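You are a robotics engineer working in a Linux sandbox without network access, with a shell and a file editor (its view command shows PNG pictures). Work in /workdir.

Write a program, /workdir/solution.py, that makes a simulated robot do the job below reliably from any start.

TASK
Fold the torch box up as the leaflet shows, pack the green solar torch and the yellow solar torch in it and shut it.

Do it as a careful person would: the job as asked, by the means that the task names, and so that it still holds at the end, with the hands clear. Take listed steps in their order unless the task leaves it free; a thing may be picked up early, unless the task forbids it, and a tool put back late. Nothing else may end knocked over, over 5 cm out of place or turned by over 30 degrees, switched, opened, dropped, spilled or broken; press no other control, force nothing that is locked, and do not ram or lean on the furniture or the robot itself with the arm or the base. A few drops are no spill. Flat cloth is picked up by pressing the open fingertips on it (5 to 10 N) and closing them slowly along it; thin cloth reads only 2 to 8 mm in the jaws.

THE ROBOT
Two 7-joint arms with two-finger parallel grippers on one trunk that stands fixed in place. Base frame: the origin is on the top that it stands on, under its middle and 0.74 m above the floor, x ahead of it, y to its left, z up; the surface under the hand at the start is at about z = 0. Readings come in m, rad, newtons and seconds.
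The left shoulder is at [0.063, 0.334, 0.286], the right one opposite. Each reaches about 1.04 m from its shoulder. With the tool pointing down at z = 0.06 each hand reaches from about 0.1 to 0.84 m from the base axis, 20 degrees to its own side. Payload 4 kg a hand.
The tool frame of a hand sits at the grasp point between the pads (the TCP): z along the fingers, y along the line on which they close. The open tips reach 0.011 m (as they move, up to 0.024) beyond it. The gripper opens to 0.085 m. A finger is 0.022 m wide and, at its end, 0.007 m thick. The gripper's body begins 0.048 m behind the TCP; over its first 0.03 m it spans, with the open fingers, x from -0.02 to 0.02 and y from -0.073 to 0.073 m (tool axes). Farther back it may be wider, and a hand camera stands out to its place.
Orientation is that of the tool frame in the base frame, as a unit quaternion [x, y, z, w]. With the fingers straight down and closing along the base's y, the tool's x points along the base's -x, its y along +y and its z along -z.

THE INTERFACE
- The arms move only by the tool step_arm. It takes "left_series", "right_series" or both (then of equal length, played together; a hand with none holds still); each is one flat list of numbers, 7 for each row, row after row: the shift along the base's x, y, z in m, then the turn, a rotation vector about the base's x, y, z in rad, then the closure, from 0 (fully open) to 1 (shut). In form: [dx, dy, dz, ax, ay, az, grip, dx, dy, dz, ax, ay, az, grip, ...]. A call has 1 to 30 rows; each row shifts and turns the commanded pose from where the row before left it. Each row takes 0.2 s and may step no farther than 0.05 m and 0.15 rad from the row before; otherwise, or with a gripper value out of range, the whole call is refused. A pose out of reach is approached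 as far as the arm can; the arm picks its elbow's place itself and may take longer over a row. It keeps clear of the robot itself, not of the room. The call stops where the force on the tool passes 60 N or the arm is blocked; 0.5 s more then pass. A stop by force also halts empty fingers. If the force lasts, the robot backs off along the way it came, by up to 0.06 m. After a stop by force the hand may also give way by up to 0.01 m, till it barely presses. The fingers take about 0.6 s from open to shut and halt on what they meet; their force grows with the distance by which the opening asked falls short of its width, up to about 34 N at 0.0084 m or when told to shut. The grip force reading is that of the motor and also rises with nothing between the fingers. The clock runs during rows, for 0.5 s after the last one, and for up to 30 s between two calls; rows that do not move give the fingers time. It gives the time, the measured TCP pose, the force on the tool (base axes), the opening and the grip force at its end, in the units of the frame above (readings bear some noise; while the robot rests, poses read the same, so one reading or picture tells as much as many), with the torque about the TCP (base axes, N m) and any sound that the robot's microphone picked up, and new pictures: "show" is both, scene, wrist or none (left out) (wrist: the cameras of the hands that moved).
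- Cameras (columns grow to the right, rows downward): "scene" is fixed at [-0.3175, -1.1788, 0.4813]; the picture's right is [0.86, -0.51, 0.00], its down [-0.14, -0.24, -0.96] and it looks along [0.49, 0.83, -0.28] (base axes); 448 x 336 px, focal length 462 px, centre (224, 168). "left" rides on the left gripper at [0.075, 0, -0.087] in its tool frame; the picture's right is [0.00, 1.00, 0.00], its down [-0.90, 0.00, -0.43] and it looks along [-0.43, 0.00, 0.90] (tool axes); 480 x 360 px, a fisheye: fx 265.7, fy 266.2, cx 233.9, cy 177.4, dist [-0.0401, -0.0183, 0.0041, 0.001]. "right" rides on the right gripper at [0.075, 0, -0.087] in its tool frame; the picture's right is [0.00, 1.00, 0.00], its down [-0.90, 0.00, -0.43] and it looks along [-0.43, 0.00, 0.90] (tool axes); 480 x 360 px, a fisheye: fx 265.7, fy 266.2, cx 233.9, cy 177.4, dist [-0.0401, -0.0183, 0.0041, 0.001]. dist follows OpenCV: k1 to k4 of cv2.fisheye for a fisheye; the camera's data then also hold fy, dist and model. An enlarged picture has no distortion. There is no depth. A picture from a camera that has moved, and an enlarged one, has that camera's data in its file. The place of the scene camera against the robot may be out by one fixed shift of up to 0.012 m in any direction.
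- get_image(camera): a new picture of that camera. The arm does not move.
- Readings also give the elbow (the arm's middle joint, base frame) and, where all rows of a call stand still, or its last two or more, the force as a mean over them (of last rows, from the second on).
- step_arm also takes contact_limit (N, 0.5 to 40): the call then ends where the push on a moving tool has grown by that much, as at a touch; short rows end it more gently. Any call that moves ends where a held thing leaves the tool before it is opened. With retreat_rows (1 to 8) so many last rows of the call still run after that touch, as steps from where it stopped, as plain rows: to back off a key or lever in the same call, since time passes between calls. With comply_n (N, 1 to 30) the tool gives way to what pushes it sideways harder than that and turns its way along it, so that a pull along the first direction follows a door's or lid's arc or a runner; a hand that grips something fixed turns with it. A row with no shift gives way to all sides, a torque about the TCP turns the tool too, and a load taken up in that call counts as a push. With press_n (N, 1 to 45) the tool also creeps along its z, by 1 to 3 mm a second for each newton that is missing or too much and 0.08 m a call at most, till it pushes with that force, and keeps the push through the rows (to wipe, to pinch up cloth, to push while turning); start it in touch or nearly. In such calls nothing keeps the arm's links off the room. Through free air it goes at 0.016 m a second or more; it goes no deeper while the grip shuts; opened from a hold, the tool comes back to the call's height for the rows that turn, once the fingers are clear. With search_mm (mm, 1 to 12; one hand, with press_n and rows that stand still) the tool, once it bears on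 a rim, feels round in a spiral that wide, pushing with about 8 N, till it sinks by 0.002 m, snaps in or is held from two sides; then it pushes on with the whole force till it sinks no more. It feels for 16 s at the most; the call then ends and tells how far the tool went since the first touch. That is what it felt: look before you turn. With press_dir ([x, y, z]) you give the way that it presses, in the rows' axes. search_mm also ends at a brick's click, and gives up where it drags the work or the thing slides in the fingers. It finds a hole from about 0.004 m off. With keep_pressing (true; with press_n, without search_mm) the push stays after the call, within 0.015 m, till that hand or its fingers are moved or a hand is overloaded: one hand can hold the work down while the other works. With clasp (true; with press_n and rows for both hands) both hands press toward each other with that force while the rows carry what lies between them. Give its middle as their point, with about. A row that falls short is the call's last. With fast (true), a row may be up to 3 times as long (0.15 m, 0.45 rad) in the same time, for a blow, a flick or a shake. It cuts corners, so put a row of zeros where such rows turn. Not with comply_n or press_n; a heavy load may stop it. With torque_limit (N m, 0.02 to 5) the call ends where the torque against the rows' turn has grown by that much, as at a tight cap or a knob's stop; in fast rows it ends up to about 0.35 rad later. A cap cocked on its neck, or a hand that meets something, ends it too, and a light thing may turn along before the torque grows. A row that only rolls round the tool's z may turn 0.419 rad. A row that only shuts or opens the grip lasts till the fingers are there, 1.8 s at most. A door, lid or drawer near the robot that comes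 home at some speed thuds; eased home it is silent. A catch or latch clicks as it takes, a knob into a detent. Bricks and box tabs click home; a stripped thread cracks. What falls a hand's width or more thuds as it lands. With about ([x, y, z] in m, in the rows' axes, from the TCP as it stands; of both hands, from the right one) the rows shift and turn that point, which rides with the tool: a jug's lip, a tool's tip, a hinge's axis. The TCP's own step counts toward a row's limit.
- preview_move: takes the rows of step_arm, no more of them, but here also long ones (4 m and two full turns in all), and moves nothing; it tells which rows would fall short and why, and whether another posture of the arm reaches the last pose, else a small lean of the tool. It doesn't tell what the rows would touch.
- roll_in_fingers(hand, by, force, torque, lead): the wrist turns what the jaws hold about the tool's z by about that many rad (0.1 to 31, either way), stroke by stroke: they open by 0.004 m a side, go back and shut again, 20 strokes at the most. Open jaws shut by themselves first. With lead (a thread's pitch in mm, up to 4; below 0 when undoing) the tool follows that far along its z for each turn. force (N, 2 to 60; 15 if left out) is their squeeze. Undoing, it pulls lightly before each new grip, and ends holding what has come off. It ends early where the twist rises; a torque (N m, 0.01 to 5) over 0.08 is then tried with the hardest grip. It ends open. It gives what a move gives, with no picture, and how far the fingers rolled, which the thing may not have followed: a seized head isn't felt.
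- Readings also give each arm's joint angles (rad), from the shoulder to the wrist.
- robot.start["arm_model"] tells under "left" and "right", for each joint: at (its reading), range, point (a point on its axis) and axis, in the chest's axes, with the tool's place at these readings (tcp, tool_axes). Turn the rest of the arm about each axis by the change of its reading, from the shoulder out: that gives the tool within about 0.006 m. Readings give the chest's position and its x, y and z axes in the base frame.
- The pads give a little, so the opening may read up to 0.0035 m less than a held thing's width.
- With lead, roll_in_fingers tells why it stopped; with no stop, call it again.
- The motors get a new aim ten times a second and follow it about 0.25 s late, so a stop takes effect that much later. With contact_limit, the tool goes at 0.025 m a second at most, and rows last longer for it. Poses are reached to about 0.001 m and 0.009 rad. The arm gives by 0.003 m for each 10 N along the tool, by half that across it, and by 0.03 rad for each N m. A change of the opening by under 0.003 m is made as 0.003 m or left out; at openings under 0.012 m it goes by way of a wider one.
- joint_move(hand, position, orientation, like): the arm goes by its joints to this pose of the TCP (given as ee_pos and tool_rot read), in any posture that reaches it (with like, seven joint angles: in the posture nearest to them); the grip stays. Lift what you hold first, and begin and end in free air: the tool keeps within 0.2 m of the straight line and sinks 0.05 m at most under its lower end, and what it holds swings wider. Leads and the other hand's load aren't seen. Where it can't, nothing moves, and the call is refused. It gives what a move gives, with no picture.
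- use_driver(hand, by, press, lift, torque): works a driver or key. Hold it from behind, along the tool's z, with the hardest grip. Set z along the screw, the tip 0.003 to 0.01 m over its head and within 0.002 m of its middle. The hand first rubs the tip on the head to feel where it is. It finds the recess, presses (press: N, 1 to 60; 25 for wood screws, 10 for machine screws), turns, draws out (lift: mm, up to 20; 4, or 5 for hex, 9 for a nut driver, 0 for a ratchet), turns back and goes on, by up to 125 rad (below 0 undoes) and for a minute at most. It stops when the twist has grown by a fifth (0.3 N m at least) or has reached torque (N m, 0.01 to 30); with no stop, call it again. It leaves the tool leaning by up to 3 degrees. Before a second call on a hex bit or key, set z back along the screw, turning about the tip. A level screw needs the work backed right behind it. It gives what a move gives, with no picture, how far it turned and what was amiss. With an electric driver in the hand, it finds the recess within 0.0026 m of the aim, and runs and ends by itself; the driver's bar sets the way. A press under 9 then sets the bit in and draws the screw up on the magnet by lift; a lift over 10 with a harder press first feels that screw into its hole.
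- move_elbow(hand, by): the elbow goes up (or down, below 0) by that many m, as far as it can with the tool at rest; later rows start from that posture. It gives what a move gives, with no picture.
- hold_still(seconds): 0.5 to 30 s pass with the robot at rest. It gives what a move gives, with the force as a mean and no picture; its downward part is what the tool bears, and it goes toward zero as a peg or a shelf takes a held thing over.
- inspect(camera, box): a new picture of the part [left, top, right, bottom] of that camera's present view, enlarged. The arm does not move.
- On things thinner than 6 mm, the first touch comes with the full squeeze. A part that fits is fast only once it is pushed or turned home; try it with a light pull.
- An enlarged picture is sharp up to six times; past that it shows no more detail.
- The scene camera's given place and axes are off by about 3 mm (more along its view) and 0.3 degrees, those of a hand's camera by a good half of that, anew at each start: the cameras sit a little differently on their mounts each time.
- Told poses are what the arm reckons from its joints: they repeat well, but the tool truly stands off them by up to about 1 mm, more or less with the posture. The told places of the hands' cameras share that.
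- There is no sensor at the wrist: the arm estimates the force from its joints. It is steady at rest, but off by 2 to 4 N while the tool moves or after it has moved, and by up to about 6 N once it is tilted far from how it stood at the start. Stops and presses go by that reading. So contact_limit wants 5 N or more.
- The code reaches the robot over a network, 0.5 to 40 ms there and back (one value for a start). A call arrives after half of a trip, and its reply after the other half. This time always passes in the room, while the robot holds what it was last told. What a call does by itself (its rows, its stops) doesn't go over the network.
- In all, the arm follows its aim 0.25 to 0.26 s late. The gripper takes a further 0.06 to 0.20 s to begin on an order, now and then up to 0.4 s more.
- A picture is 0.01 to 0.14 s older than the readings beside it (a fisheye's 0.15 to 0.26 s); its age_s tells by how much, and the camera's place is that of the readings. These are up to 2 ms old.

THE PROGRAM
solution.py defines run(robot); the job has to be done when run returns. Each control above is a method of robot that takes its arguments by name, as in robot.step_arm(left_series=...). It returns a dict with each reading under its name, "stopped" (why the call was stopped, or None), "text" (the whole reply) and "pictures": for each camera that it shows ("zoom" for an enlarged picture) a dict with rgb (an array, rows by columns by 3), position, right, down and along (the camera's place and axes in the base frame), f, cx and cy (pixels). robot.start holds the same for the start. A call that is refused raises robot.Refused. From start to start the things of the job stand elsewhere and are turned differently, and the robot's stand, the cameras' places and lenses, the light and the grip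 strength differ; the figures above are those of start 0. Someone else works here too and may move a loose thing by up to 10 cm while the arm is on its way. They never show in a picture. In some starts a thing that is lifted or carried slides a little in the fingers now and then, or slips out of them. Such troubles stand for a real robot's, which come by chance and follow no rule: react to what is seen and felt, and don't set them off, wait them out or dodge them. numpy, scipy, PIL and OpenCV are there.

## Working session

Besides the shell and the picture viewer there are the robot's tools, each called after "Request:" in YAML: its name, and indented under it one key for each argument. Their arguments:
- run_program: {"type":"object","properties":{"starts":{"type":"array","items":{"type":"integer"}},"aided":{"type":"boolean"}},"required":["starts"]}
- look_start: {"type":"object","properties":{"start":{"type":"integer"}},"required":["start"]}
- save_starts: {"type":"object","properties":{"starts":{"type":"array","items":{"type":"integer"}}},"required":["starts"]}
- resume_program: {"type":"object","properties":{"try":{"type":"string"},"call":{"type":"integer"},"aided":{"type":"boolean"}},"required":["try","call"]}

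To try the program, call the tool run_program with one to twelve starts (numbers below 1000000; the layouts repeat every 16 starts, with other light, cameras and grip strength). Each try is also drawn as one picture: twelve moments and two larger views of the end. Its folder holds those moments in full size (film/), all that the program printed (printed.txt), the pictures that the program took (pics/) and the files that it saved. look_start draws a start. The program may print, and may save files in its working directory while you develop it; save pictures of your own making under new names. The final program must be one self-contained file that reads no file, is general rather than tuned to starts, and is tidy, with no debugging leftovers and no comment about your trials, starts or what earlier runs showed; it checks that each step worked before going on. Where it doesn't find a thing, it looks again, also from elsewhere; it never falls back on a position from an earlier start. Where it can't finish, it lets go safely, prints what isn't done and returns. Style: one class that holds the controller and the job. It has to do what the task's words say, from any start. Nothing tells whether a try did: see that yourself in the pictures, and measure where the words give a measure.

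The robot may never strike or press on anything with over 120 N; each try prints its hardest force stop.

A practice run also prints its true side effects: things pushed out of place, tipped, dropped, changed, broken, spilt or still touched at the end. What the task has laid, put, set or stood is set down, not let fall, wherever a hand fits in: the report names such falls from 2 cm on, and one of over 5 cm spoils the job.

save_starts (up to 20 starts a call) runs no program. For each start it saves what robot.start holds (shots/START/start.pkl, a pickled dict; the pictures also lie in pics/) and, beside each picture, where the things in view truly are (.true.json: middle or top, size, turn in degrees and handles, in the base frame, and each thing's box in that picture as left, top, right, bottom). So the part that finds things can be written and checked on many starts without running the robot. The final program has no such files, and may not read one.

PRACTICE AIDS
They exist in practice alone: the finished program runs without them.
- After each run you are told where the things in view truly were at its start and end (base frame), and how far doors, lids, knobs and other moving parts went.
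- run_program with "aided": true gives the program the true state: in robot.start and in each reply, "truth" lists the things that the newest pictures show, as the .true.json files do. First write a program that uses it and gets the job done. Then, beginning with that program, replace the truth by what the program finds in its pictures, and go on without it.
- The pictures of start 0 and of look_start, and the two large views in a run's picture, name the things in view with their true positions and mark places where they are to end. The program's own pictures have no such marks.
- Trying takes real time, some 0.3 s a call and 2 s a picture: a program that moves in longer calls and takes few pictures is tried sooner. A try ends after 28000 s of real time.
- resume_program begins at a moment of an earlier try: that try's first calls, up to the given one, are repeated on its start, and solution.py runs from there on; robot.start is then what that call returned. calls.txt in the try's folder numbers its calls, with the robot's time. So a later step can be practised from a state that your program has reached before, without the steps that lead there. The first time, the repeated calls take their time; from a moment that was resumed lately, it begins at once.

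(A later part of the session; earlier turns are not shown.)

```bash
cd /workdir; cat src/c_look.py; ls runs/131_start411/film; wc -l runs/131_start411/calls.txt; ls runs/131_start411/pics | tail -50
```

```text
    # ------------------------------------------------------------------ looking

    def screen(self, hand, own):
        """The balls that may hide things from a hand's camera, given those of its own arm."""
        return np.vstack([np.vstack([self.fixtures(), self.standing(other(hand)), own[:ARM_BALLS]]) + [0, 0, 0, 0.008],
                          own[ARM_BALLS + 3:]])

    def view(self, hand):
        self.move(hand, [(None, None)], rest=1)
        picture = self.call("get_image", camera=hand)["pictures"][hand]
        view = remounted({"hand": hand, "position": np.array(picture["position"]), "dist": list(picture["dist"]),
                          "axes": np.column_stack([picture["right"], picture["down"], picture["along"]]),
                          "centre": np.array([picture["cx"], picture["cy"]]),
                          "focal": np.array([picture["f"], picture["fy"]])}, self.mount[hand])
        position, axes = self.pose(hand)
        self.camera[hand] = {**view, "position": (view["position"] - position) @ axes, "axes": axes.T @ view["axes"]}
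        height, width = picture["rgb"].shape[:2]
        pixels = np.stack(np.meshgrid(np.arange(0.5, width, 2), np.arange(0.5, height, 2)), axis=-1)
        covered = hidden(view["position"], rays(view, pixels), self.screen(hand, self.standing(hand)))
        self.casts[hand] = np.vstack([self.casts[hand], colour_casts(picture["rgb"])])
        cast = np.median(self.casts[hand], axis=0)
        return {**view, **colour_maps(picture["rgb"], cast, covered.repeat(2, 0).repeat(2, 1)[:height, :width])}

    def look(self, spot, targets, before=()):
        """A view from above the spot that shows as many of the targets as can be, from elsewhere than before."""
        options = []
        for hand, angle, dx, dy in itertools.product(HANDS, range(0, 360, 90), (0, 0.06, -0.06, 0.12), (0, 0.08, -0.08, 0.16, -0.16)):
            camera, way = self.camera[hand], heading(self.box["yaw"] + angle)
            axes, eye = downward(way, 10, -way), spot * [1, 1, 0] + 0.02 * way + [dx, dy, 0.39]
            key = eye - axes @ camera["position"], axes, 1.0
            filled, slack = self.shape(hand, [key])
            if min(slack[0], gap(filled[0], self.shape(other(hand), [self.home(other(hand))])[0][0])) < 0.015:
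                continue
            pixels = project({**camera, "position": eye, "axes": axes @ camera["axes"]}, targets)
            shown = (abs(pixels - camera["centre"]) < camera["centre"] - 8).all(1)
            shown &= ~hidden(eye, unit(targets - eye), np.vstack([self.fixtures(), filled[0, :ARM_BALLS], filled[0, ARM_BALLS + 3:]]))
            again = sum(view["hand"] == hand and view["axes"][:, 0] @ axes[:, 1] > 0.7 for view in before)
            options.append((shown.mean() - np.hypot(dx, dy) - again - 0.15 * np.linalg.norm(key[0] - self.pose(hand)[0]), hand, key))
        if not options:
            raise Trouble("no hand can look there")
        _, hand, key = max(options, key=lambda option: option[0])
        self.go_home(other(hand))
        self.travel(hand, *key)
        return self.view(hand)

    def overview(self, stations):
        """Views from high stations, each given for the left hand as x, y and the camera's heading."""
        views = []
        for hand in HANDS:
            side = np.sign(self.shoulder[hand][1])
            self.go_home(other(hand))
            for x, y, camera in stations:
                key = np.array([x, side * y, 0.33]), downward(heading(side * camera)), 1.0
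                if self.shape(hand, [key])[1][0] > 0.01:
                    with contextlib.suppress(Trouble):
                        self.travel(hand, *key)
                    views.append(self.view(hand))
        return views

    def survey(self):
        """Find the table, the blank, the leaflet and the torches, and correct the cameras' mounts on the blank."""
        views = self.overview((NEAR_STATIONS, NEAR_STATIONS + FAR_STATIONS, FAR_STATIONS + NEAR_STATIONS)[self.attempt % 3])
        chart = charted(views)
        self.table = settle([chart], "table", table_faces, [{"x": 0, "y": 0, "yaw": yaw} for yaw in (0, 60, 120)], 0.08, 0.001)
        self.find_leaflet(chart, views)
        card = chart["cells"][(chart["card"] > 0) & (self.support(chart["cells"]) > 0)]
        x, y, _ = np.median(card, axis=0) if len(card) else np.zeros(3)
        box = settle([chart], "card", card_faces, [{"x": x, "y": y, "yaw": yaw} for yaw in range(0, 360, 30)], 0.04, 0.002)
        if agreement([chart], "card", card_faces(box))[0] < 0.92 or any(has_moved(view, box) for view in views):
            raise Trouble("the blank is not in sight")
        self.box, mount = fit_card(views, box, POSE_SPREAD, 0.0015)
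        self.mount = {hand: self.mount[hand] + mount[hand] for hand in HANDS}
        torches = self.search_torches([remounted(view, mount[view["hand"]]) for view in views])
        if len(torches) < 2:
            raise Trouble("the torches are not both in sight")
        self.torches = torches

    def support(self, points):
        """How far inside the table's edge the points lie."""
        return (TABLE_HALF - abs((points[..., :3] - place(self.table)) @ turn(UP, self.table["yaw"])[:, :2])).min(axis=-1)

    def find_leaflet(self, chart, views):
        paper = filtered(chart["paper"] > 0, cv2.MORPH_OPEN, 3)
        points = chart["cells"][paper & (self.support(chart["cells"]) > 0.01)]
        if len(points) > 300:
            x, y, _ = np.median(points, axis=0)
            starts = [{"x": x, "y": y, "yaw": self.table["yaw"] + yaw} for yaw in range(0, 360, 90)]
            faces = leaflet_faces(settle(views, "paper", leaflet_faces, starts, 0.04, 0.002))
            self.leaflet, self.footprint = cKDTree(covering(faces, 12)), specks(faces[0][::2] * [1, 1, 0])

    def search_torches(self, views):
        """The torches that the views show on the table, at most two, the greener one first."""
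        chart = charted(views)
        coloured = (chart["torch"] > 0) & (self.support(chart["cells"]) > 0.005)
        count, labels = cv2.connectedComponents(filtered(coloured, cv2.MORPH_CLOSE, 7).astype(np.uint8))
        blobs = sorted((chart["cells"][labels == label] for label in range(1, count)), key=len, reverse=True)
        found = []
        for blob in [blob for blob in blobs if len(blob) > 40][:5] * 2:
            near = [view for view in views if (sample(view["torch"], project(view, blob[None, ::5] + 0.02 * UP)) > 0).any()]
            if len(found) < 2 and near:
                spots = blob[len(blob) // 8::len(blob) // 4]
                starts = [{"x": x, "y": y, "yaw": yaw} for x, y, _ in spots for yaw in range(0, 360, 60)]
                lying = fit_torch(near, *either_way(settle(near, "torch", torch_faces, starts, 0.03, 0.003)))
                starts = [{**way, "tilt": tilt} for way in either_way(lying) for tilt in (25, -25)]
                leaning = settle(near, "torch", torch_faces, starts, 0.02, 0.002, ["tilt"])
                better = overlap(near, "torch", torch_faces(leaning)) > 1.1 * overlap(near, "torch", torch_faces(lying))
                torch = fit_torch(near, leaning) if better and abs(leaning["tilt"]) > 10 else lying
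                share, pixels = agreement(near, "torch", torch_faces(torch))
                if share > 0.85 and pixels > 500 and self.support(place(torch)) > 0.01:
                    found.append((-overlap(near, "green", torch_faces(torch)) / pixels, torch))
                    views = [{**view, "torch": np.where(silhouette(view, torch_faces(torch)), np.int8(-1), view["torch"])}
                             for view in views]
        return [torch for _, torch in sorted(found, key=lambda pair: pair[0])]

    def see_box(self, v=0.04):
        """Look at the box anew, from above v: where it is, which of the outcomes came about, and how its panels stand."""
        def likeliest(pose):
            return max(({**guess, **pose} for guess in guesses),
                       key=lambda b: overlap(views, "card", card_faces(b)) + 100 * ({**guesses[0], **pose} == b))

        views, guesses = [], [{**self.box, **outcome} for outcome in self.outcomes]
        guesses += [{**guess, **{a: guess.get(b, 0) for a, b in ROCKERS.items()}}
                    for guess in guesses if any(map(guess.get, ROCKERS)) and not self.packed]
        creases = [name for name in (*ROCKERS, "lid") if self.outcomes[0].get(name)]
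        for again in range(3):
            views.append(self.look(self.at(0, v), np.vstack(card_faces(guesses[0]))[::4], views))
            starts = [{**guess, "x": guess["x"] + dx, "y": guess["y"] + dy} for guess in (guesses[0], likeliest({}))
                      for dx, dy in itertools.product((0, -0.07, 0.07)[:1 + 2 * again], repeat=2)]
            box = settle(views, "card", card_faces, starts, 0.02, 0.002)
            box = likeliest({key: box[key] for key in POSE_SPREAD})
            splayed = [name for name in box if name.endswith("ear") and box[name] < 45]
            box = settle(views, "card", card_faces, [box], 0.016, 0.002, creases + splayed)
            box[min(ROCKERS, key=lambda name: box.get(name, 0))] = 0
            box = fit_card(views, box, {**POSE_SPREAD, **self.loose(box)})[0]
            share, pixels = agreement(views, "card", card_faces(box))
            if share > 0.92 and pixels > 8000 and strays(views, card_faces(box)) < 0.12 * pixels:
                self.box, self.outcomes = box, [{}]
                return views
        raise Trouble("the box does not look as it should")

    @staticmethod
    def loose(box):
        """The creases whose angle may differ from what was last known, and by how many degrees."""
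        locked = box.get("inner wall") == 90
        spreads = {}
        for name in panels():
            if box.get(name) and not (name.endswith("ear") and box[name] > 45) and name not in ("wall top", "inner wall"):
                spreads[name] = 0.7 if locked and (name.endswith("side") or name == "front wall") else 4.0
        return spreads

    def check_box(self, view):
        """With a hand about to go down: make sure that nobody has moved the box."""
        if self.wary and has_moved(view, self.box):
            self.wary = False
            raise Trouble("the box is not where it was")

    def stowed(self, torch):
        """Whether a torch lies in the box, clear of where the wings and the flap go, and leaves room for another."""
        u, v, _ = ((torch_points(torch) - place(self.box)) @ turn(UP, self.box["yaw"])).T
        return (self.angle("inner wall") == 90 and not torch.get("tilt") and abs(u).max() < WING_U - CARD
                and any(low < v.min() and v.max() < high for low, high in ((-0.066, 0.02), (0.002, END_V + CARD))))

    def count_packed(self, torch):
        self.torches.remove(torch)
        self.packed.append(((place(torch) - place(self.box)) @ self.along, wrap(torch["yaw"] - self.box["yaw"])))

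    def see_torches(self):
        """Find both torches anew, from above where they were or else from all round.

        No more of them count as packed than before, so one that has fallen into the box is yet to be laid there."""
        views = [self.look(place(torch), torch_points(torch)) for torch in self.torches]
        views.append(self.look(place(self.box), card_faces(self.box)[0], views))
        for stations in ((), NEAR_STATIONS, FAR_STATIONS):
            views += self.overview(stations) if stations else []
            torches = self.search_torches(views)
            if len(torches) == 2:
                count, self.torches, self.packed = len(self.packed), torches, []
                for torch in list(filter(self.stowed, torches))[:count]:
                    self.count_packed(torch)
                return
        raise Trouble("the torches are not both in sight")

00_0s.png
01_52s.png
02_96s.png
03_166s.png
04_261s.png
05_369s.png
06_577s.png
07_759s.png
08_938s.png
09_1164s.png
10_1366s.png
11_1670s.png
793 runs/131_start411/calls.txt
536_right.json
536_right.png
570_right.json
570_right.png
582_left.json
582_left.png
593_left.json
593_left.png
602_right.json
602_right.png
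613_right.json
613_right.png
623_right.json
623_right.png
631_right.json
631_right.png
645_right.json
645_right.png
654_right.json
654_right.png
667_left.json
667_left.png
694_left.json
694_left.png
706_right.json
706_right.png
721_left.json
721_left.png
726_left.json
726_left.png
739_left.json
739_left.png
752_right.json
752_right.png
768_left.json
768_left.png
774_left.json
774_left.png
788_left.json
788_left.png
801_right.json
801_right.png
819_left.json
819_left.png
830_right.json
830_right.png
844_left.json
844_left.png
849_left.json
849_left.png
```

View /workdir/runs/131_start411/film.png

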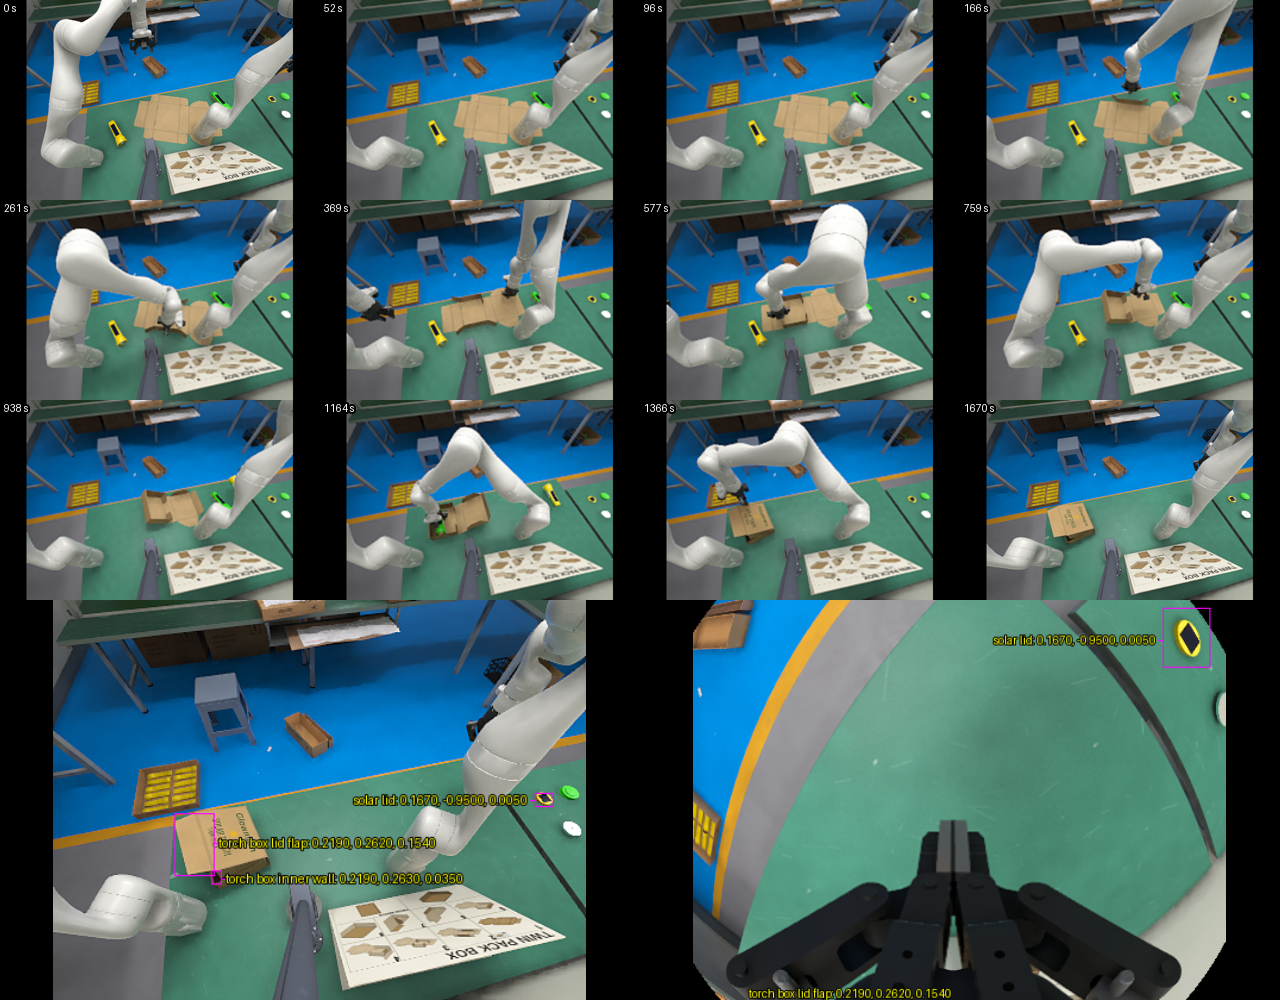

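```bash
cd /workdir; python3 - <<'E'
from PIL import Image, ImageDraw
import glob
fs=sorted(glob.glob('runs/131_start411/pics/*.png'))[-22:]
W=Image.new('RGB',(6*320,4*240))
for i,f in enumerate(fs):
    im=Image.open(f).convert('RGB').resize((320,240)); ImageDraw.Draw(im).text((4,4),f.split('/')[-1],fill=(255,0,0)); W.paste(im,(i%6*320,i//6*240))
W.save('a.png')
E
grep -n "" runs/131_start411/calls.txt | sed -n 575,680p | cut -c1-200
```

```text
575:575 1189.1 s step_arm
576:576 1191.2 s step_arm
577:577 1192.2 s step_arm
578:578 1197.0 s step_arm
579:579 1199.1 s step_arm
580:580 1199.9 s move_elbow
581:581 1202.8 s step_arm
582:582 1204.1 s move_elbow
583:583 1206.4 s step_arm
584:584 1207.5 s move_elbow
585:585 1212.5 s step_arm
586:586 1213.7 s move_elbow
587:587 1214.6 s step_arm
588:588 1214.6 s get_image
589:589 1215.5 s step_arm
590:590 1219.5 s step_arm
591:591 1220.8 s step_arm
592:592 1222.9 s step_arm
593:593 1229.3 s step_arm
594:594 1231.9 s move_elbow
595:595 1232.8 s step_arm
596:596 1232.8 s get_image
597:597 1237.8 s step_arm
598:598 1240.4 s step_arm
599:599 1243.5 s step_arm
600:600 1244.6 s move_elbow
601:601 1246.0 s move_elbow
602:602 1248.6 s step_arm
603:603 1250.8 s step_arm
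604:604 1254.0 s step_arm
605:605 1255.0 s move_elbow
606:606 1255.8 s step_arm
607:607 1257.0 s step_arm
608:608 1257.9 s step_arm
609:609 1257.9 s get_image
610:610 1261.4 s step_arm
611:611 1267.9 s step_arm
612:612 1274.4 s step_arm
613:613 1275.5 s step_arm
614:614 1278.7 s step_arm
615:615 1280.9 s step_arm
616:616 1284.3 s step_arm
617:617 1289.2 s move_elbow
618:618 1293.3 s step_arm
619:619 1295.8 s move_elbow
620:620 1297.0 s step_arm
621:621 1305.3 s step_arm
622:622 1307.0 s step_arm
623:623 1314.5 s hold_still
624:624 1316.2 s step_arm
625:625 1317.3 s step_arm
626:626 1322.9 s hold_still
627:627 1327.1 s step_arm
628:628 1328.7 s move_elbow
629:629 1330.8 s step_arm
630:630 1333.9 s step_arm
631:631 1334.7 s move_elbow
632:632 1335.5 s move_elbow
633:633 1341.3 s step_arm
634:634 1342.2 s step_arm
635:635 1342.2 s get_image
636:636 1348.7 s step_arm
637:637 1351.6 s step_arm
638:638 1354.2 s step_arm
639:639 1356.9 s step_arm
640:640 1359.4 s step_arm
641:641 1360.6 s move_elbow
642:642 1363.9 s step_arm
643:643 1366.0 s move_elbow
644:644 1368.6 s step_arm
645:645 1369.5 s step_arm
646:646 1369.5 s get_image
647:647 1372.7 s step_arm
648:648 1374.3 s step_arm
649:649 1375.7 s step_arm
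650:650 1378.6 s step_arm
651:651 1381.2 s step_arm
652:652 1383.7 s step_arm
653:653 1385.0 s move_elbow
654:654 1385.8 s move_elbow
655:655 1387.6 s joint_move
656:656 1391.5 s step_arm
657:657 1394.4 s step_arm
658:658 1396.4 s step_arm
659:659 1397.1 s step_arm
660:660 1398.0 s step_arm
661:661 1398.0 s get_image
662:662 1408.2 s step_arm
663:663 1410.3 s step_arm
664:664 1412.2 s step_arm
665:665 1413.1 s step_arm
666:666 1413.1 s get_image
667:667 1416.3 s step_arm
668:668 1417.6 s step_arm
669:669 1418.9 s step_arm
670:670 1421.0 s step_arm
671:671 1422.9 s step_arm
672:672 1426.9 s step_arm
673:673 1430.5 s step_arm
674:674 1432.5 s step_arm
675:675 1433.3 s move_elbow
676:676 1434.0 s step_arm
677:677 1434.8 s move_elbow
678:678 1436.5 s step_arm
679:679 1436.5 s get_image
680:680 1442.5 s step_arm
```

View /workdir/a.png

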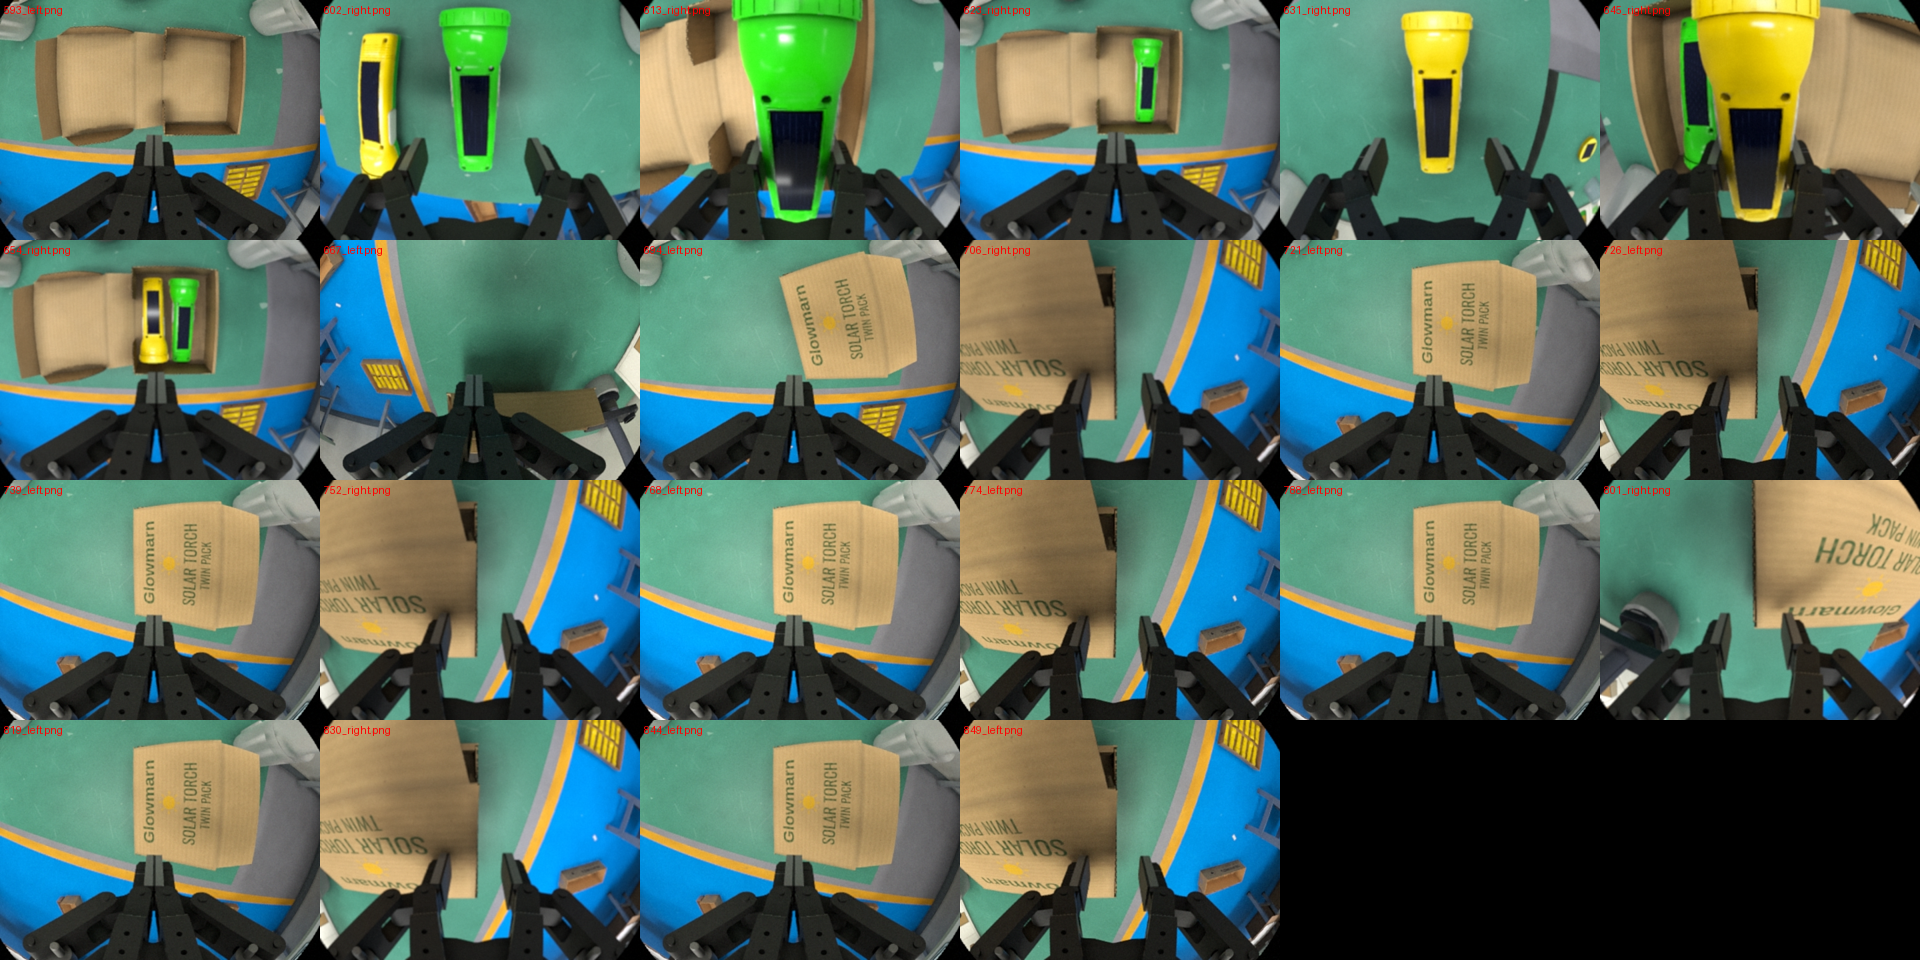

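```bash
cd /workdir; cat dev/w.py; cat res.sh mk.sh lg.sh; cat src/d_plan.py; ./mk.sh dev/w.py
```

```text
# ---------------------------------------------------------------- dev wrapper
import pickle, time, base64, traceback
np.set_printoptions(precision=3, suppress=True, linewidth=200)
STATE = None
def log(*a):
    with open('log.txt', 'a') as f: print(*a, file=f)
def short(n): return ''.join(w[0] for w in n.split()) if ' ' in n else n
class Dev(TorchPacker):
    n = 0; maxf = 0
    def force(self, hand): return np.array(self.reading[hand + '_ft_force'])
    def call(self, name, **a):
        try: r = super().call(name, **a)
        finally: self.n += 1
        if r.get('truth'):
            self.fresh = {t['name'].replace('torch box ', '').replace('lid ', ''): t for t in r['truth']}
        if name == 'step_arm':
            f = max(np.linalg.norm(self.force(h)) for h in HANDS); self.maxf = max(self.maxf, f)
            if r['stopped']: log('   [%d] stop:' % self.n, r['stopped'][:110])
        for l in r['text'].split('\n'):
            if l.startswith('heard'): log('   [%d]' % self.n, l)
            if 'out of reach' in l and name == 'step_arm': log('   [%d]' % self.n, l[:300], [(h, self.pose(h)[0], self.reading[h + '_joint angles']) for h in HANDS])
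        return r
    def compare(self):
        T = getattr(self, 'fresh', {}); out = []
        if 'torch box' in T:
            b = T['torch box']; out.append('err(%.1f,%.1f,%.1f) tilt %s' % (1000 * (self.box['x'] - b['centre'][0]), 1000 * (self.box['y'] - b['centre'][1]), wrap(self.box['yaw'] - b['yaw']), b.get('tilt')))
        last = getattr(self, 'last', {}); self.last = dict(last)
        for p in panels():
            pair = (round(self.angle(p)), round(T[p]['now']) if p in T and 'now' in T[p] else None); o = last.get(p, (0, 0))
            if abs(pair[0] - o[0]) > 1 or (pair[1] is not None and abs(pair[1] - (o[1] or 0)) > 1): out.append('%s=%s/%s' % (short(p), *pair)); self.last[p] = pair
        return '(%.3f,%.3f,%.1f) ' % (self.box['x'], self.box['y'], self.box['yaw']) + ' '.join(out)
    def see_box(self, *a):
        v = super().see_box(*a); log('  #%d see%d' % (self.n, len(v)), self.compare(), "ag %.3f st %.3f F%.0f" % (agreement(v, "card", card_faces(self.box))[0], strays(v, card_faces(self.box)) / agreement(v, "card", card_faces(self.box))[1], self.maxf)); self.maxf = 0; return v
    def survey(self):
        super().survey(); log('#%d survey' % self.n, self.compare(), 'table', np.array(list(self.table.values())), 'torches', [np.array(list(t.values())) for t in self.torches], 'leaflet', self.leaflet.data[[0, 43]][:, :2].ravel() if self.leaflet.n else None)
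    def see_torches(self):
        super().see_torches(); log('  #%d torches' % self.n, [np.array([t['x'], t['y'], t['yaw']]) for t in self.torches], self.packed)
    def pin(self, plan, *a):
        super().pin(plan, *a); h = other(plan.hand); self.pinnote = 'pin %.0fN lean %.0f' % (self.force(h)[2], np.degrees(np.arccos(-plan.pin[1][2, 2])))
        if self.force(h)[2] < 11: log('   [%d]' % self.n, self.pinnote)
    def prepare(self, *a, **k):
        p = super().prepare(*a, **k); self.note = '%s%.0f' % (p.hand[0], p.room * 1000); return p
    def take_hold(self, hand, what, *g):
        super().take_hold(hand, what, *g)
        if isinstance(what, tuple):
            T = getattr(self, 'fresh', {}); t = min((t for k, t in T.items() if 'solar torch' in k), key=lambda t: np.linalg.norm(t['centre'] - what[0]), default=None)
            log('  #%d grasp %s w=%.1f' % (self.n, hand, 1000 * self.width(hand)), what[0], t and 'local err %s' % ((what[0] - t['centre']) @ turn(UP, t['yaw'] + 90) * 1000 - [-14, 0, 5]).round(1))
    def insist(self, what, finished, step):
        if getattr(self, 'skip_to', None) and what != self.skip_to: return
        self.skip_to = None
        if finished(): return
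        state = {k: v for k, v in self.__dict__.items() if k not in ('robot', 'reading', 'fresh')}; state['skip_to'] = what
        pickle.dump(state, open('state_%d.pkl' % self.n, 'wb')); n0 = self.n; self.note = ''
        try: super().insist(what, finished, step)
        finally: log('%d-%d %s: %s tries %d t=%.0f' % (n0, self.n, what, self.note, self.attempt + 1, self.reading['time']))
        if what == globals().get('STOP'): raise Trouble('stop')
_print = print
def print(*a, **k):
    if 'file' not in k: log('!!', *a)
    _print(*a, **k)
def run(robot):
    if STATE:
        j = Dev.__new__(Dev); j.__dict__.update(pickle.loads(base64.b64decode(STATE))); j.robot, j.reading = robot, robot.start
        j.unwind = j.survey = lambda *a: None; j.__dict__.setdefault('casts', {h: np.ones((100, 3)) for h in HANDS})
        if globals().get('FROM'): j.skip_to = FROM
        insist = j.insist
        def first(*a):
            j.__dict__.pop('unwind', 0); j.__dict__.pop('survey', 0); j.__dict__.pop('insist', 0); insist(*a)
        j.insist = first
    else: j = Dev(robot)
    try: j.work()
    except Exception: log(traceback.format_exc()); raise
def _pry(self, hand, approach, lift, release, bite):
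    move = self.move; inward = unit(lift[0][0] - approach[-1][0]); notes = []
    def m(h, keys, **k):
        r = move(h, keys, **k)
        if k.get('step') in (0.003, 0.008):
            d = (self.aim[h][0] - self.pose(h)[0]) * 1000; notes.append('%.1f' % (d @ inward) + ('/%.1f' % d[2] if not notes else ''))
        return r
    self.move = m
    try: return TorchPacker.pry_up(self, hand, approach, lift, release, bite)
    finally: del self.move; log('   [%d] pry' % self.n, ' '.join(notes))
Dev.pry_up = _pry
def _push(self, keys, hand, poses):
    log('  #%d push' % self.n, hand, poses[0], '->', poses[-1]); TorchPacker.push(self, keys, hand, poses); log('  !! pushed', pose_of(self.box))
Dev.push = _push
def _straighten(self, hand, *a):
    q = self.reading[hand + '_joint angles']; TorchPacker.straighten(self, hand, *a)
    if abs(q[2]) > 1.2 and self.n > 10: log('   [%d] untwist' % self.n, hand, q[:3], '->', self.reading[hand + '_joint angles'][:3], a[0])
Dev.straighten = _straighten
def _raise_elbow(self, hand):
    q = self.reading[hand + '_joint angles']; TorchPacker.raise_elbow(self, hand); r = self.reading[hand + '_joint angles']
    if abs(r[2]) > 1.2: log('   [%d] twisted' % self.n, hand, q[:3], '->', r[:3], self.aim[hand][0])
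Dev.raise_elbow = _raise_elbow
#!/bin/bash
# res.sh RUN CALL [extra.py]: build a solution that resumes from the saved state
python3 -c "
import base64;print('STATE = %r'%base64.b64encode(open('/workdir/runs/$1/state_$2.pkl','rb').read()).decode())" > /tmp/state.py
/workdir/mk.sh dev/w.py /tmp/state.py "${@:3}"
#!/bin/bash
cd /workdir; cat src/*.py > main2.py; cat main2.py "$@" > solution.py
python3 -m py_compile solution.py
#!/bin/bash
# lg.sh PREFIX: condensed logs (steps that needed retries, troubles, stops, the end)
for d in /workdir/runs/$1*; do echo "== $(basename $d)"; python3 - $d/log.txt <<'PY'
import sys,re
L=open(sys.argv[1]).read().split('\n'); buf=[]; short=[]
for l in L:
    m=re.match(r'(\d+)-(\d+) (.*): (\S*) ?tries (\d+) t=(\d+)',l)
    if l.startswith('#') and 'survey' in l: print(l[:200]); continue
    if not m: buf.append(l); continue
    F=max([int(x) for b in buf for x in re.findall(r' F(\d+)',b)]+[0])
    err=max([max(abs(float(x)) for x in e) for b in buf for e in re.findall(r'err\((\S+?),(\S+?),(\S+?)\)',b)]+[0])
    odd=int(m[5])>1 or F>32 or err>4 or any('!!' in b or 'thud' in b or 'passed' in b or 'see2' in b or 'see3' in b for b in buf) or 'shut' in m[3]
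    if odd:
        if short: print('  ok:',' '.join(short)); short=[]
        for b in buf: print(b[:170])
        print(l)
    else: short.append('%s:%s/F%d'%(m[1],m[4],F))
    buf=[]
if short: print('  ok:',' '.join(short))
for b in buf:
    if b: print(b[:170])
PY
done
    # ------------------------------------------------------------------ planning a step

    @property
    def across(self):
        return heading(self.box["yaw"])

    @property
    def along(self):
        return heading(self.box["yaw"] + 90)

    @property
    def far(self):
        """The sign of u on the side that is away from the robot."""
        return 1 if self.across[0] > 0 else -1

    def at(self, u, v, z=0.0):
        return place(self.box) + u * self.across + v * self.along + z * UP

    def angle(self, panel):
        return self.box.get(panel, 0.0)

    def slope(self):
        """How far the lid has come round from lying flat."""
        return self.angle("back wall") + self.angle("lid")

    def side_point(self, side, v, z):
        """The point at a height z over the middle of the upper part of a standing side."""
        return self.at(side * (SIDE_U + 0.054 * np.cos(np.radians(self.angle(f"{SIDES[side]} side")))), v, z)

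    def things(self):
        """Points on the box and on the torches that are not in a hand."""
        lying = [torch_points(torch) for torch in self.torches if not torch.get("held")]
        return np.vstack([np.zeros((0, 3)), *lying, *([covering(card_faces(self.box))] if self.box else [])])

    @contextlib.contextmanager
    def supposing(self, changes):
        box, self.box = self.box, {**self.box, **changes}
        try:
            yield
        finally:
            self.box = box

    def swept(self, states=()):
        """The points that the card fills as it is, resting on its floor and in the given states, for the box at the origin."""
        card = np.vstack([covering(card_faces({**self.box, **state, **posed(np.zeros(3))})) for state in [{}, {"floor": 0}, *states]])
        return card[np.unique((card / 0.006).round(), axis=0, return_index=True)[1]]

    def box_rooms(self, poses, card):
        """For each pose, what the card has to spare to the robot, to the leaflet and to tipping off the table."""
        def room(obstacle, points):
            local = (obstacle[:, :3] - poses[:, None] * [1, 1, 0]) @ spins(poses)
            return clearance(np.dstack([local, 0 * local[..., 0] + obstacle[:, 3]]), cKDTree(points))

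        weight = np.array([np.vstack(card_faces({**self.box, **posed(np.zeros(3))})).mean(0), np.zeros(3)])
        return np.column_stack([room(self.fixtures(), card[card[:, 2] > 0.005]) - 0.002,
                                room(self.footprint, card * [1, 1, 0]) - 0.01,
                                self.support(carried(weight, poses)).min(1) - 0.035])

    def passable(self, poses):
        """Which of the poses the box can be slid through: those with room, or with as much as it has now."""
        rooms = self.box_rooms(np.vstack([pose_of(self.box), poses]), self.swept())
        return (rooms[1:] > np.minimum(rooms[0], 0) - 0.002).all(1)

    def pins(self, spots):
        """The ways (cost, key) to hold the card down at one of the spots (cost, u, v)."""
        leans = [(0, UP)] + [(25, heading(self.box["yaw"] + way)) for way in range(0, 360, 45)]
        tools = [(0.0001 * lean[0], downward(heading(self.box["yaw"] + camera), *lean))
                 for camera in range(0, 360, 90) for lean in leans]
        spots = [(cost, self.at(u, v, CARD)) for cost, u, v in spots if self.support(self.at(u, v)) > 0.02]
        return [(cost + extra, (point + abs(axes[2, :2]) @ [PAD_HALF, PAD_THICK] * UP - TIP * axes[:, 2], axes, 1.0))
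                for cost, point in spots for extra, axes in tools]

    def backstops(self):
        """The ways (cost, key) to stand the shut fingertips behind the upright back wall."""
        tools = [(0.0001 * abs(way - 90), downward(heading(self.box["yaw"] + camera), lean, heading(self.box["yaw"] + way)))
                 for camera in range(0, 360, 90) for lean, way in ((20, 90), (30, 90), (40, 90), (35, 50), (35, 130))]
        return [(cost + 0.1 * abs(u), (self.at(u, END_V + 0.0025 + abs(self.along @ axes[:, :2]) @ [PAD_HALF, PAD_THICK], 0.03)
                                       - TIP * axes[:, 2], axes, 1.0)) for u in (0, -0.03, 0.03, -0.06, 0.06) for cost, axes in tools]

    def stands(self, hand, helps, card):
        """Those of the helps (cost, key) that a hand has room for, the best first."""
        if not helps:
            return []
        costs, keys = zip(*helps)
        filled, slack = self.shape(hand, keys, chained=False)
        slack = np.minimum(slack, self.shape(hand, [(p + HOVER * UP, axes, 1.0) for p, axes, _ in keys], chained=False)[1])
        slack[slack > 0] = np.minimum(slack[slack > 0], clearance(filled[slack > 0], card) + 0.01)
        order = np.argsort(costs - np.minimum(slack, AMPLE))
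        return [(slack[i], costs[i], keys[i], filled[i] + BERTH) for i in order if slack[i] > SCANT]

    def share(self, strokes, helps=None, card=None, joins=0.0, chained=True, hands=HANDS):
        """The plan with the most room: a hand, one of the strokes (cost, keys, details), and one of the helps for the other.

        The helper stays at home till the share joins of the stroke is done. card holds the points that the card will fill."""
        best, best_score, start, entry = None, -1.0, None, None
        chance = np.random.default_rng(self.attempt)
        for hand in hands:
            resting = self.shape(other(hand), [self.home(other(hand))])[0][0] + BERTH
            partners = None if helps else [(AMPLE, 0.0, None, resting)]
            for cost, keys, details in strokes:
                cost += chance.uniform(0, 0.003 * self.attempt)
                if AMPLE - cost <= best_score:
                    continue
                spread = [keys[i] for i in np.unique(np.linspace(0, len(keys) - 1, 14).round().astype(int))]
                filled, slack = self.shape(hand, [(keys[0][0] + HOVER * UP, *keys[0][1:])] + spread, chained)
                early, late = (part.reshape(-1, 4) for part in np.split(filled + BERTH, [int(joins * len(filled))]))
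                slack = min(slack.min(), AMPLE, gap(resting, early) if joins else AMPLE)
                if slack <= SCANT or slack - cost <= best_score:
                    continue
                if partners is None:
                    partners = self.stands(other(hand), helps(), cKDTree(card[(card[:, 2] > 0.012) & (joins == 0)]))
                for pin_slack, pin_cost, pin, pin_filled in partners:
                    if min(pin_slack, AMPLE) - pin_cost - cost <= best_score:
                        break
                    room = min(slack, pin_slack, gap(pin_filled, late))
                    if room > SCANT and room - pin_cost - cost > best_score:
                        best = Plan(room, hand, details, pin, np.vstack([early, late, pin_filled]))
                        best_score, start, entry = room - pin_cost - cost, keys[0], keys[int(joins * len(keys))]
        if not best:
            return None
        hand, helper = best.hand, other(best.hand)
        if helps and not self.reaches(helper, best.pin, entry if joins else self.home(hand)):
            elsewhere = [option for option in helps() if np.linalg.norm(option[1][0] - best.pin[0]) > 0.05]
            return self.share(strokes, lambda: elsewhere, card, joins, chained, hands)
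        if not self.reaches(hand, start, best.pin if helps and not joins else self.home(helper)):
            return self.share(strokes, helps, card, joins, chained, [helper] if helper in hands else [])
        return best

    def reaches(self, hand, key, other_key):
        """Whether there is a way from home to over a key while the other hand stands at its own."""
        goal = key[0] + HOVER * UP, *key[1:]
        return self.route(hand, self.home(hand), goal, self.shape(other(hand), [other_key])[0][0]) is not None

    def station(self, favourite):
        """The pose square to the robot at a given x, and shifted by a given amount the way that the lid points."""
        way = np.sign(self.along[1])
        return {"x": favourite[0], "y": way * favourite[1], "yaw": 90 - 90 * way}

    def ranking(self, poses, favourite):
        """The poses' order: first those that are near the favourite station and need little turning."""
        x, y, yaw = (grid_steps(poses, pose_of(self.station(favourite))) * GRID).T
        return np.argsort(np.hypot(x, 0.6 * y) + 0.002 * np.minimum(yaw, 36) + 0.0005 * abs(wrap(poses[:, 2] - self.box["yaw"])))

    def places(self, favourite):
        poses = pose_of(self.station(favourite)) + np.mgrid[-0.3:0.07:0.015, -0.42:0.43:0.03, -180:180:12].reshape(3, -1).T
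        return poses[self.ranking(poses, favourite)]

    def handles(self):
        """The ways to take a standing side, clear of the head of a packed torch: the side, v and the camera's way."""
        return [(side, v, facing) for side, v, facing in itertools.product(SIDES, (0, -0.045, 0.045), (1, -1))
                if self.angle(f"{SIDES[side]} side") > 42
                and not any(abs(v - lying) < 0.042 and side * heading(spin)[0] > 0 for lying, spin in self.packed)]

    def dragging_stroke(self, handle, poses):
        side, v, facing = handle
        outward, angle = np.array([side, 0, 0]), self.angle(f"{SIDES[side]} side")
        point = [side * SIDE_U, v, 0] + (WALL - 0.024 + TIP) * raised(outward, angle)
        tool = downward(np.array([0, facing, 0]), 90 - angle, outward)
        tipped, origin = card_frames({**self.box, **posed(np.zeros(3))})["floor"]
        positions = carried((origin + tipped @ (point - CARD / 2 * UP))[None], poses)[:, 0]
        return [(position, axes, 0.55) for position, axes in zip(positions, spins(poses) @ tipped @ tool)]

    def plan_slide(self, poses, strokes):
        """A way to slide the box through the poses by one of the strokes (cost, keys, step), or None."""
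        plan = self.share(strokes)
        if plan and self.passable(poses).all():
            trail = specks(np.vstack(carried(self.swept()[::2], poses)))
            return plan._replace(stroke=(plan.stroke, poses), filled=np.vstack([plan.filled, trail]))
        return None

    def plan_drag(self, poses):
        return self.plan_slide(poses, [(0.05 * abs(handle[1]), self.dragging_stroke(handle, poses), functools.partial(self.drag, handle))
                                       for handle in self.handles()])

    def plan_pushes(self, favourite):
        """The ways to slide the flat blank by a fingertip at its rim. It turns as a sheet does that rubs all over."""
        plans, middle = [], self.at(0, 0.06)
        for (u, v, way), side, skew, length in itertools.product(RIM, SIDES, (0, 25, -25), (0.025, 0.05, 0.08)):
            point, inward = self.at(side * u, v), heading(self.box["yaw"] + 90 + side * (way - 90))
            shifts = np.linspace(0, length, 5)[:, None] * (turn(UP, skew) @ inward)
            turns = np.degrees(np.cross(point - middle, shifts)[:, 2]) / (0.16 ** 2 + (point - middle) @ (point - middle))
            poses = np.array([point + shift + turn(UP, by) @ (place(self.box) - point) + (self.box["yaw"] + by) * UP
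                              for shift, by in zip(shifts, turns)])
            tips = point + np.vstack([-0.01 * inward, shifts]) - 0.0015 * UP
            options = [[self.leading(tip, inward, facing * inward) for tip in tips] for facing in (1, -1)]
            if self.support(tips).min() > 0.012:
                plans.append(self.plan_slide(poses, [(0.0, keys, functools.partial(self.push, keys)) for keys in options]))
        plans = [plan for plan in plans if plan]
        return [plans[i] for i in self.ranking(np.reshape([plan.stroke[1][-1] for plan in plans], (-1, 3)), favourite)]

    def pushes_toward(self, favourite, suits):
        """A few pushes that bring the flat blank to a pose that suits, or else as near the favourite station as can be."""
        rows, ends, tried = [[]], [pose_of(self.box)], np.zeros((0, 3))
        for _ in range(6):
            fresh = [i for i in self.ranking(np.array(ends), favourite) if (grid_steps(tried, ends[i]).max(1) > 0.9).all()]
            for i in fresh[:1]:
                tried = np.vstack([tried, ends[i]])
                with self.supposing(posed(ends[i])):
                    for push in self.plan_pushes(favourite):
                        rows.append(rows[i] + [push])
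                        ends.append(push.stroke[1][-1])
                        if suits(ends[-1]):
                            return rows[-1]
        return next((rows[i] for i in self.ranking(np.array(ends), favourite) if rows[i]), [])

    def drag_map(self):
        """A grid of poses round that of the box, and for each hand and handle the least effort of dragging it there."""
        cells = np.mgrid[-14:15, -18:19, -15:15]
        poses = pose_of(self.box) + GRID * cells.reshape(3, -1).T
        passable = (poses[:, 0] < 0.42) & (abs(poses[:, 1]) < 0.4)
        passable[passable] = self.passable(poses[passable])
        free = np.tile(passable, (2 * len(self.handles()), 1))
        for row, (hand, handle) in zip(free, itertools.product(HANDS, self.handles())):
            row[passable] = self.shape(hand, self.dragging_stroke(handle, poses[passable]), chained=False)[1] > 0.008
        free = free.reshape(-1, *cells[0].shape)
        efforts, before = np.where(free & ~cells.any(0), 0, np.inf), None
        while not np.array_equal(efforts, before):
            stepped = minimum_filter(efforts, (1, 3, 3, 3), mode=("nearest", "nearest", "nearest", "wrap")) + 1
            efforts, before = np.where(free, np.minimum(np.minimum(efforts, stepped), efforts.min(0) + REGRASP), np.inf), efforts
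        return poses, efforts.reshape(len(efforts), -1)

    def detour(self, goal, poses, efforts):
        """The legs, each a row of poses, along which a drag map leads to the goal; none if it does not."""
        def cheapest(effort, beside):
            effort = effort + 0.01 * np.linalg.norm(grid_steps(poses, pose_of(self.box)), axis=1)
            return np.where(grid_steps(poses, beside).max(1) < 1.01, effort, np.inf)

        ends = cheapest(efforts.min(0) + 2 * grid_steps(poses, goal).max(1), goal)
        if np.isinf(ends.min()):
            return []
        cell = ends.argmin()
        way, legs = efforts[:, cell].argmin(), [[poses[cell], goal]]
        while efforts[way, cell] > 0:
            if efforts[way, cell] == efforts[:, cell].min() + REGRASP:
                way = efforts[:, cell].argmin()
                legs.insert(0, [poses[cell]])
            cell = cheapest(efforts[way], poses[cell]).argmin()
            legs[0].insert(0, poses[cell])
        return [np.array(leg) for leg in legs]

    def plan_drags(self, goal, drag_map):
        """One straight drag to the goal, or else several round what is in the way; none if neither will do."""
        here = pose_of(self.box)
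        drags = [self.plan_drag(np.linspace(here, [*goal[:2], here[2] + wrap(goal[2] - here[2])], 14))]
        if not all(drags):
            drags = [self.plan_drag(leg) for leg in self.detour(goal, *drag_map())]
        return drags if all(drags) else []

    def prepare(self, strokes, helps, states, favourite, joins=0.0):
        """Plan a step in which the card goes through the states; first move the box and the torches if need be."""
        def plans_at(poses, spare=0.0):
            for pose in poses[(self.box_rooms(poses, card[card[:, 2] > 0.005]) > spare).all(1)]:
                with self.supposing(posed(pose)):
                    points = carried(card, pose[None])[0]
                    found = self.share(strokes(), helps, points, joins)
                if found:
                    yield found._replace(filled=np.vstack([found.filled, specks(points)])), pose

        wanted = 0.012
        for _ in range(8):
            card, slides, drag_map = self.swept(states), [], functools.cache(self.drag_map)
            plan, _ = next(plans_at(pose_of(self.box)[None], -0.003), (None, None))
            if self.handles() and not (plan and plan.room > wanted):
                patience = 25
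                for option, pose in plans_at(self.places(favourite)):
                    if option.room > (plan.room + 0.003 if plan else 0) and (drags := self.plan_drags(pose, drag_map)):
                        plan, slides = option, drags
                    patience -= plan is not None
                    if plan and plan.room > 0.016 or not patience:
                        break
            elif not plan:
                slides = self.pushes_toward(favourite, lambda pose: any(option.room > 0.008 for option, _ in plans_at(pose[None])))[:1]
            if not plan and not slides:
                raise Trouble("there is no place where the hands can do this")
            filled = np.vstack([part.filled for part in (plan, *slides) if part])
            filled = filled[filled[:, 2] - filled[:, 3] < 0.08]
            blocking = [torch for torch in self.torches if clearance(filled, cKDTree(torch_points(torch))) < 0.012]
            if not blocking and not slides:
                return plan
            for torch in blocking:
                self.park(torch, filled)
            for _, hand, (step, poses), _, _ in slides:
                if grid_steps(poses[:1], pose_of(self.box)).max() < 0.75:
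                    step(hand, poses)
                    wanted = SCANT
        raise Trouble("the box does not stay where it is put")
```

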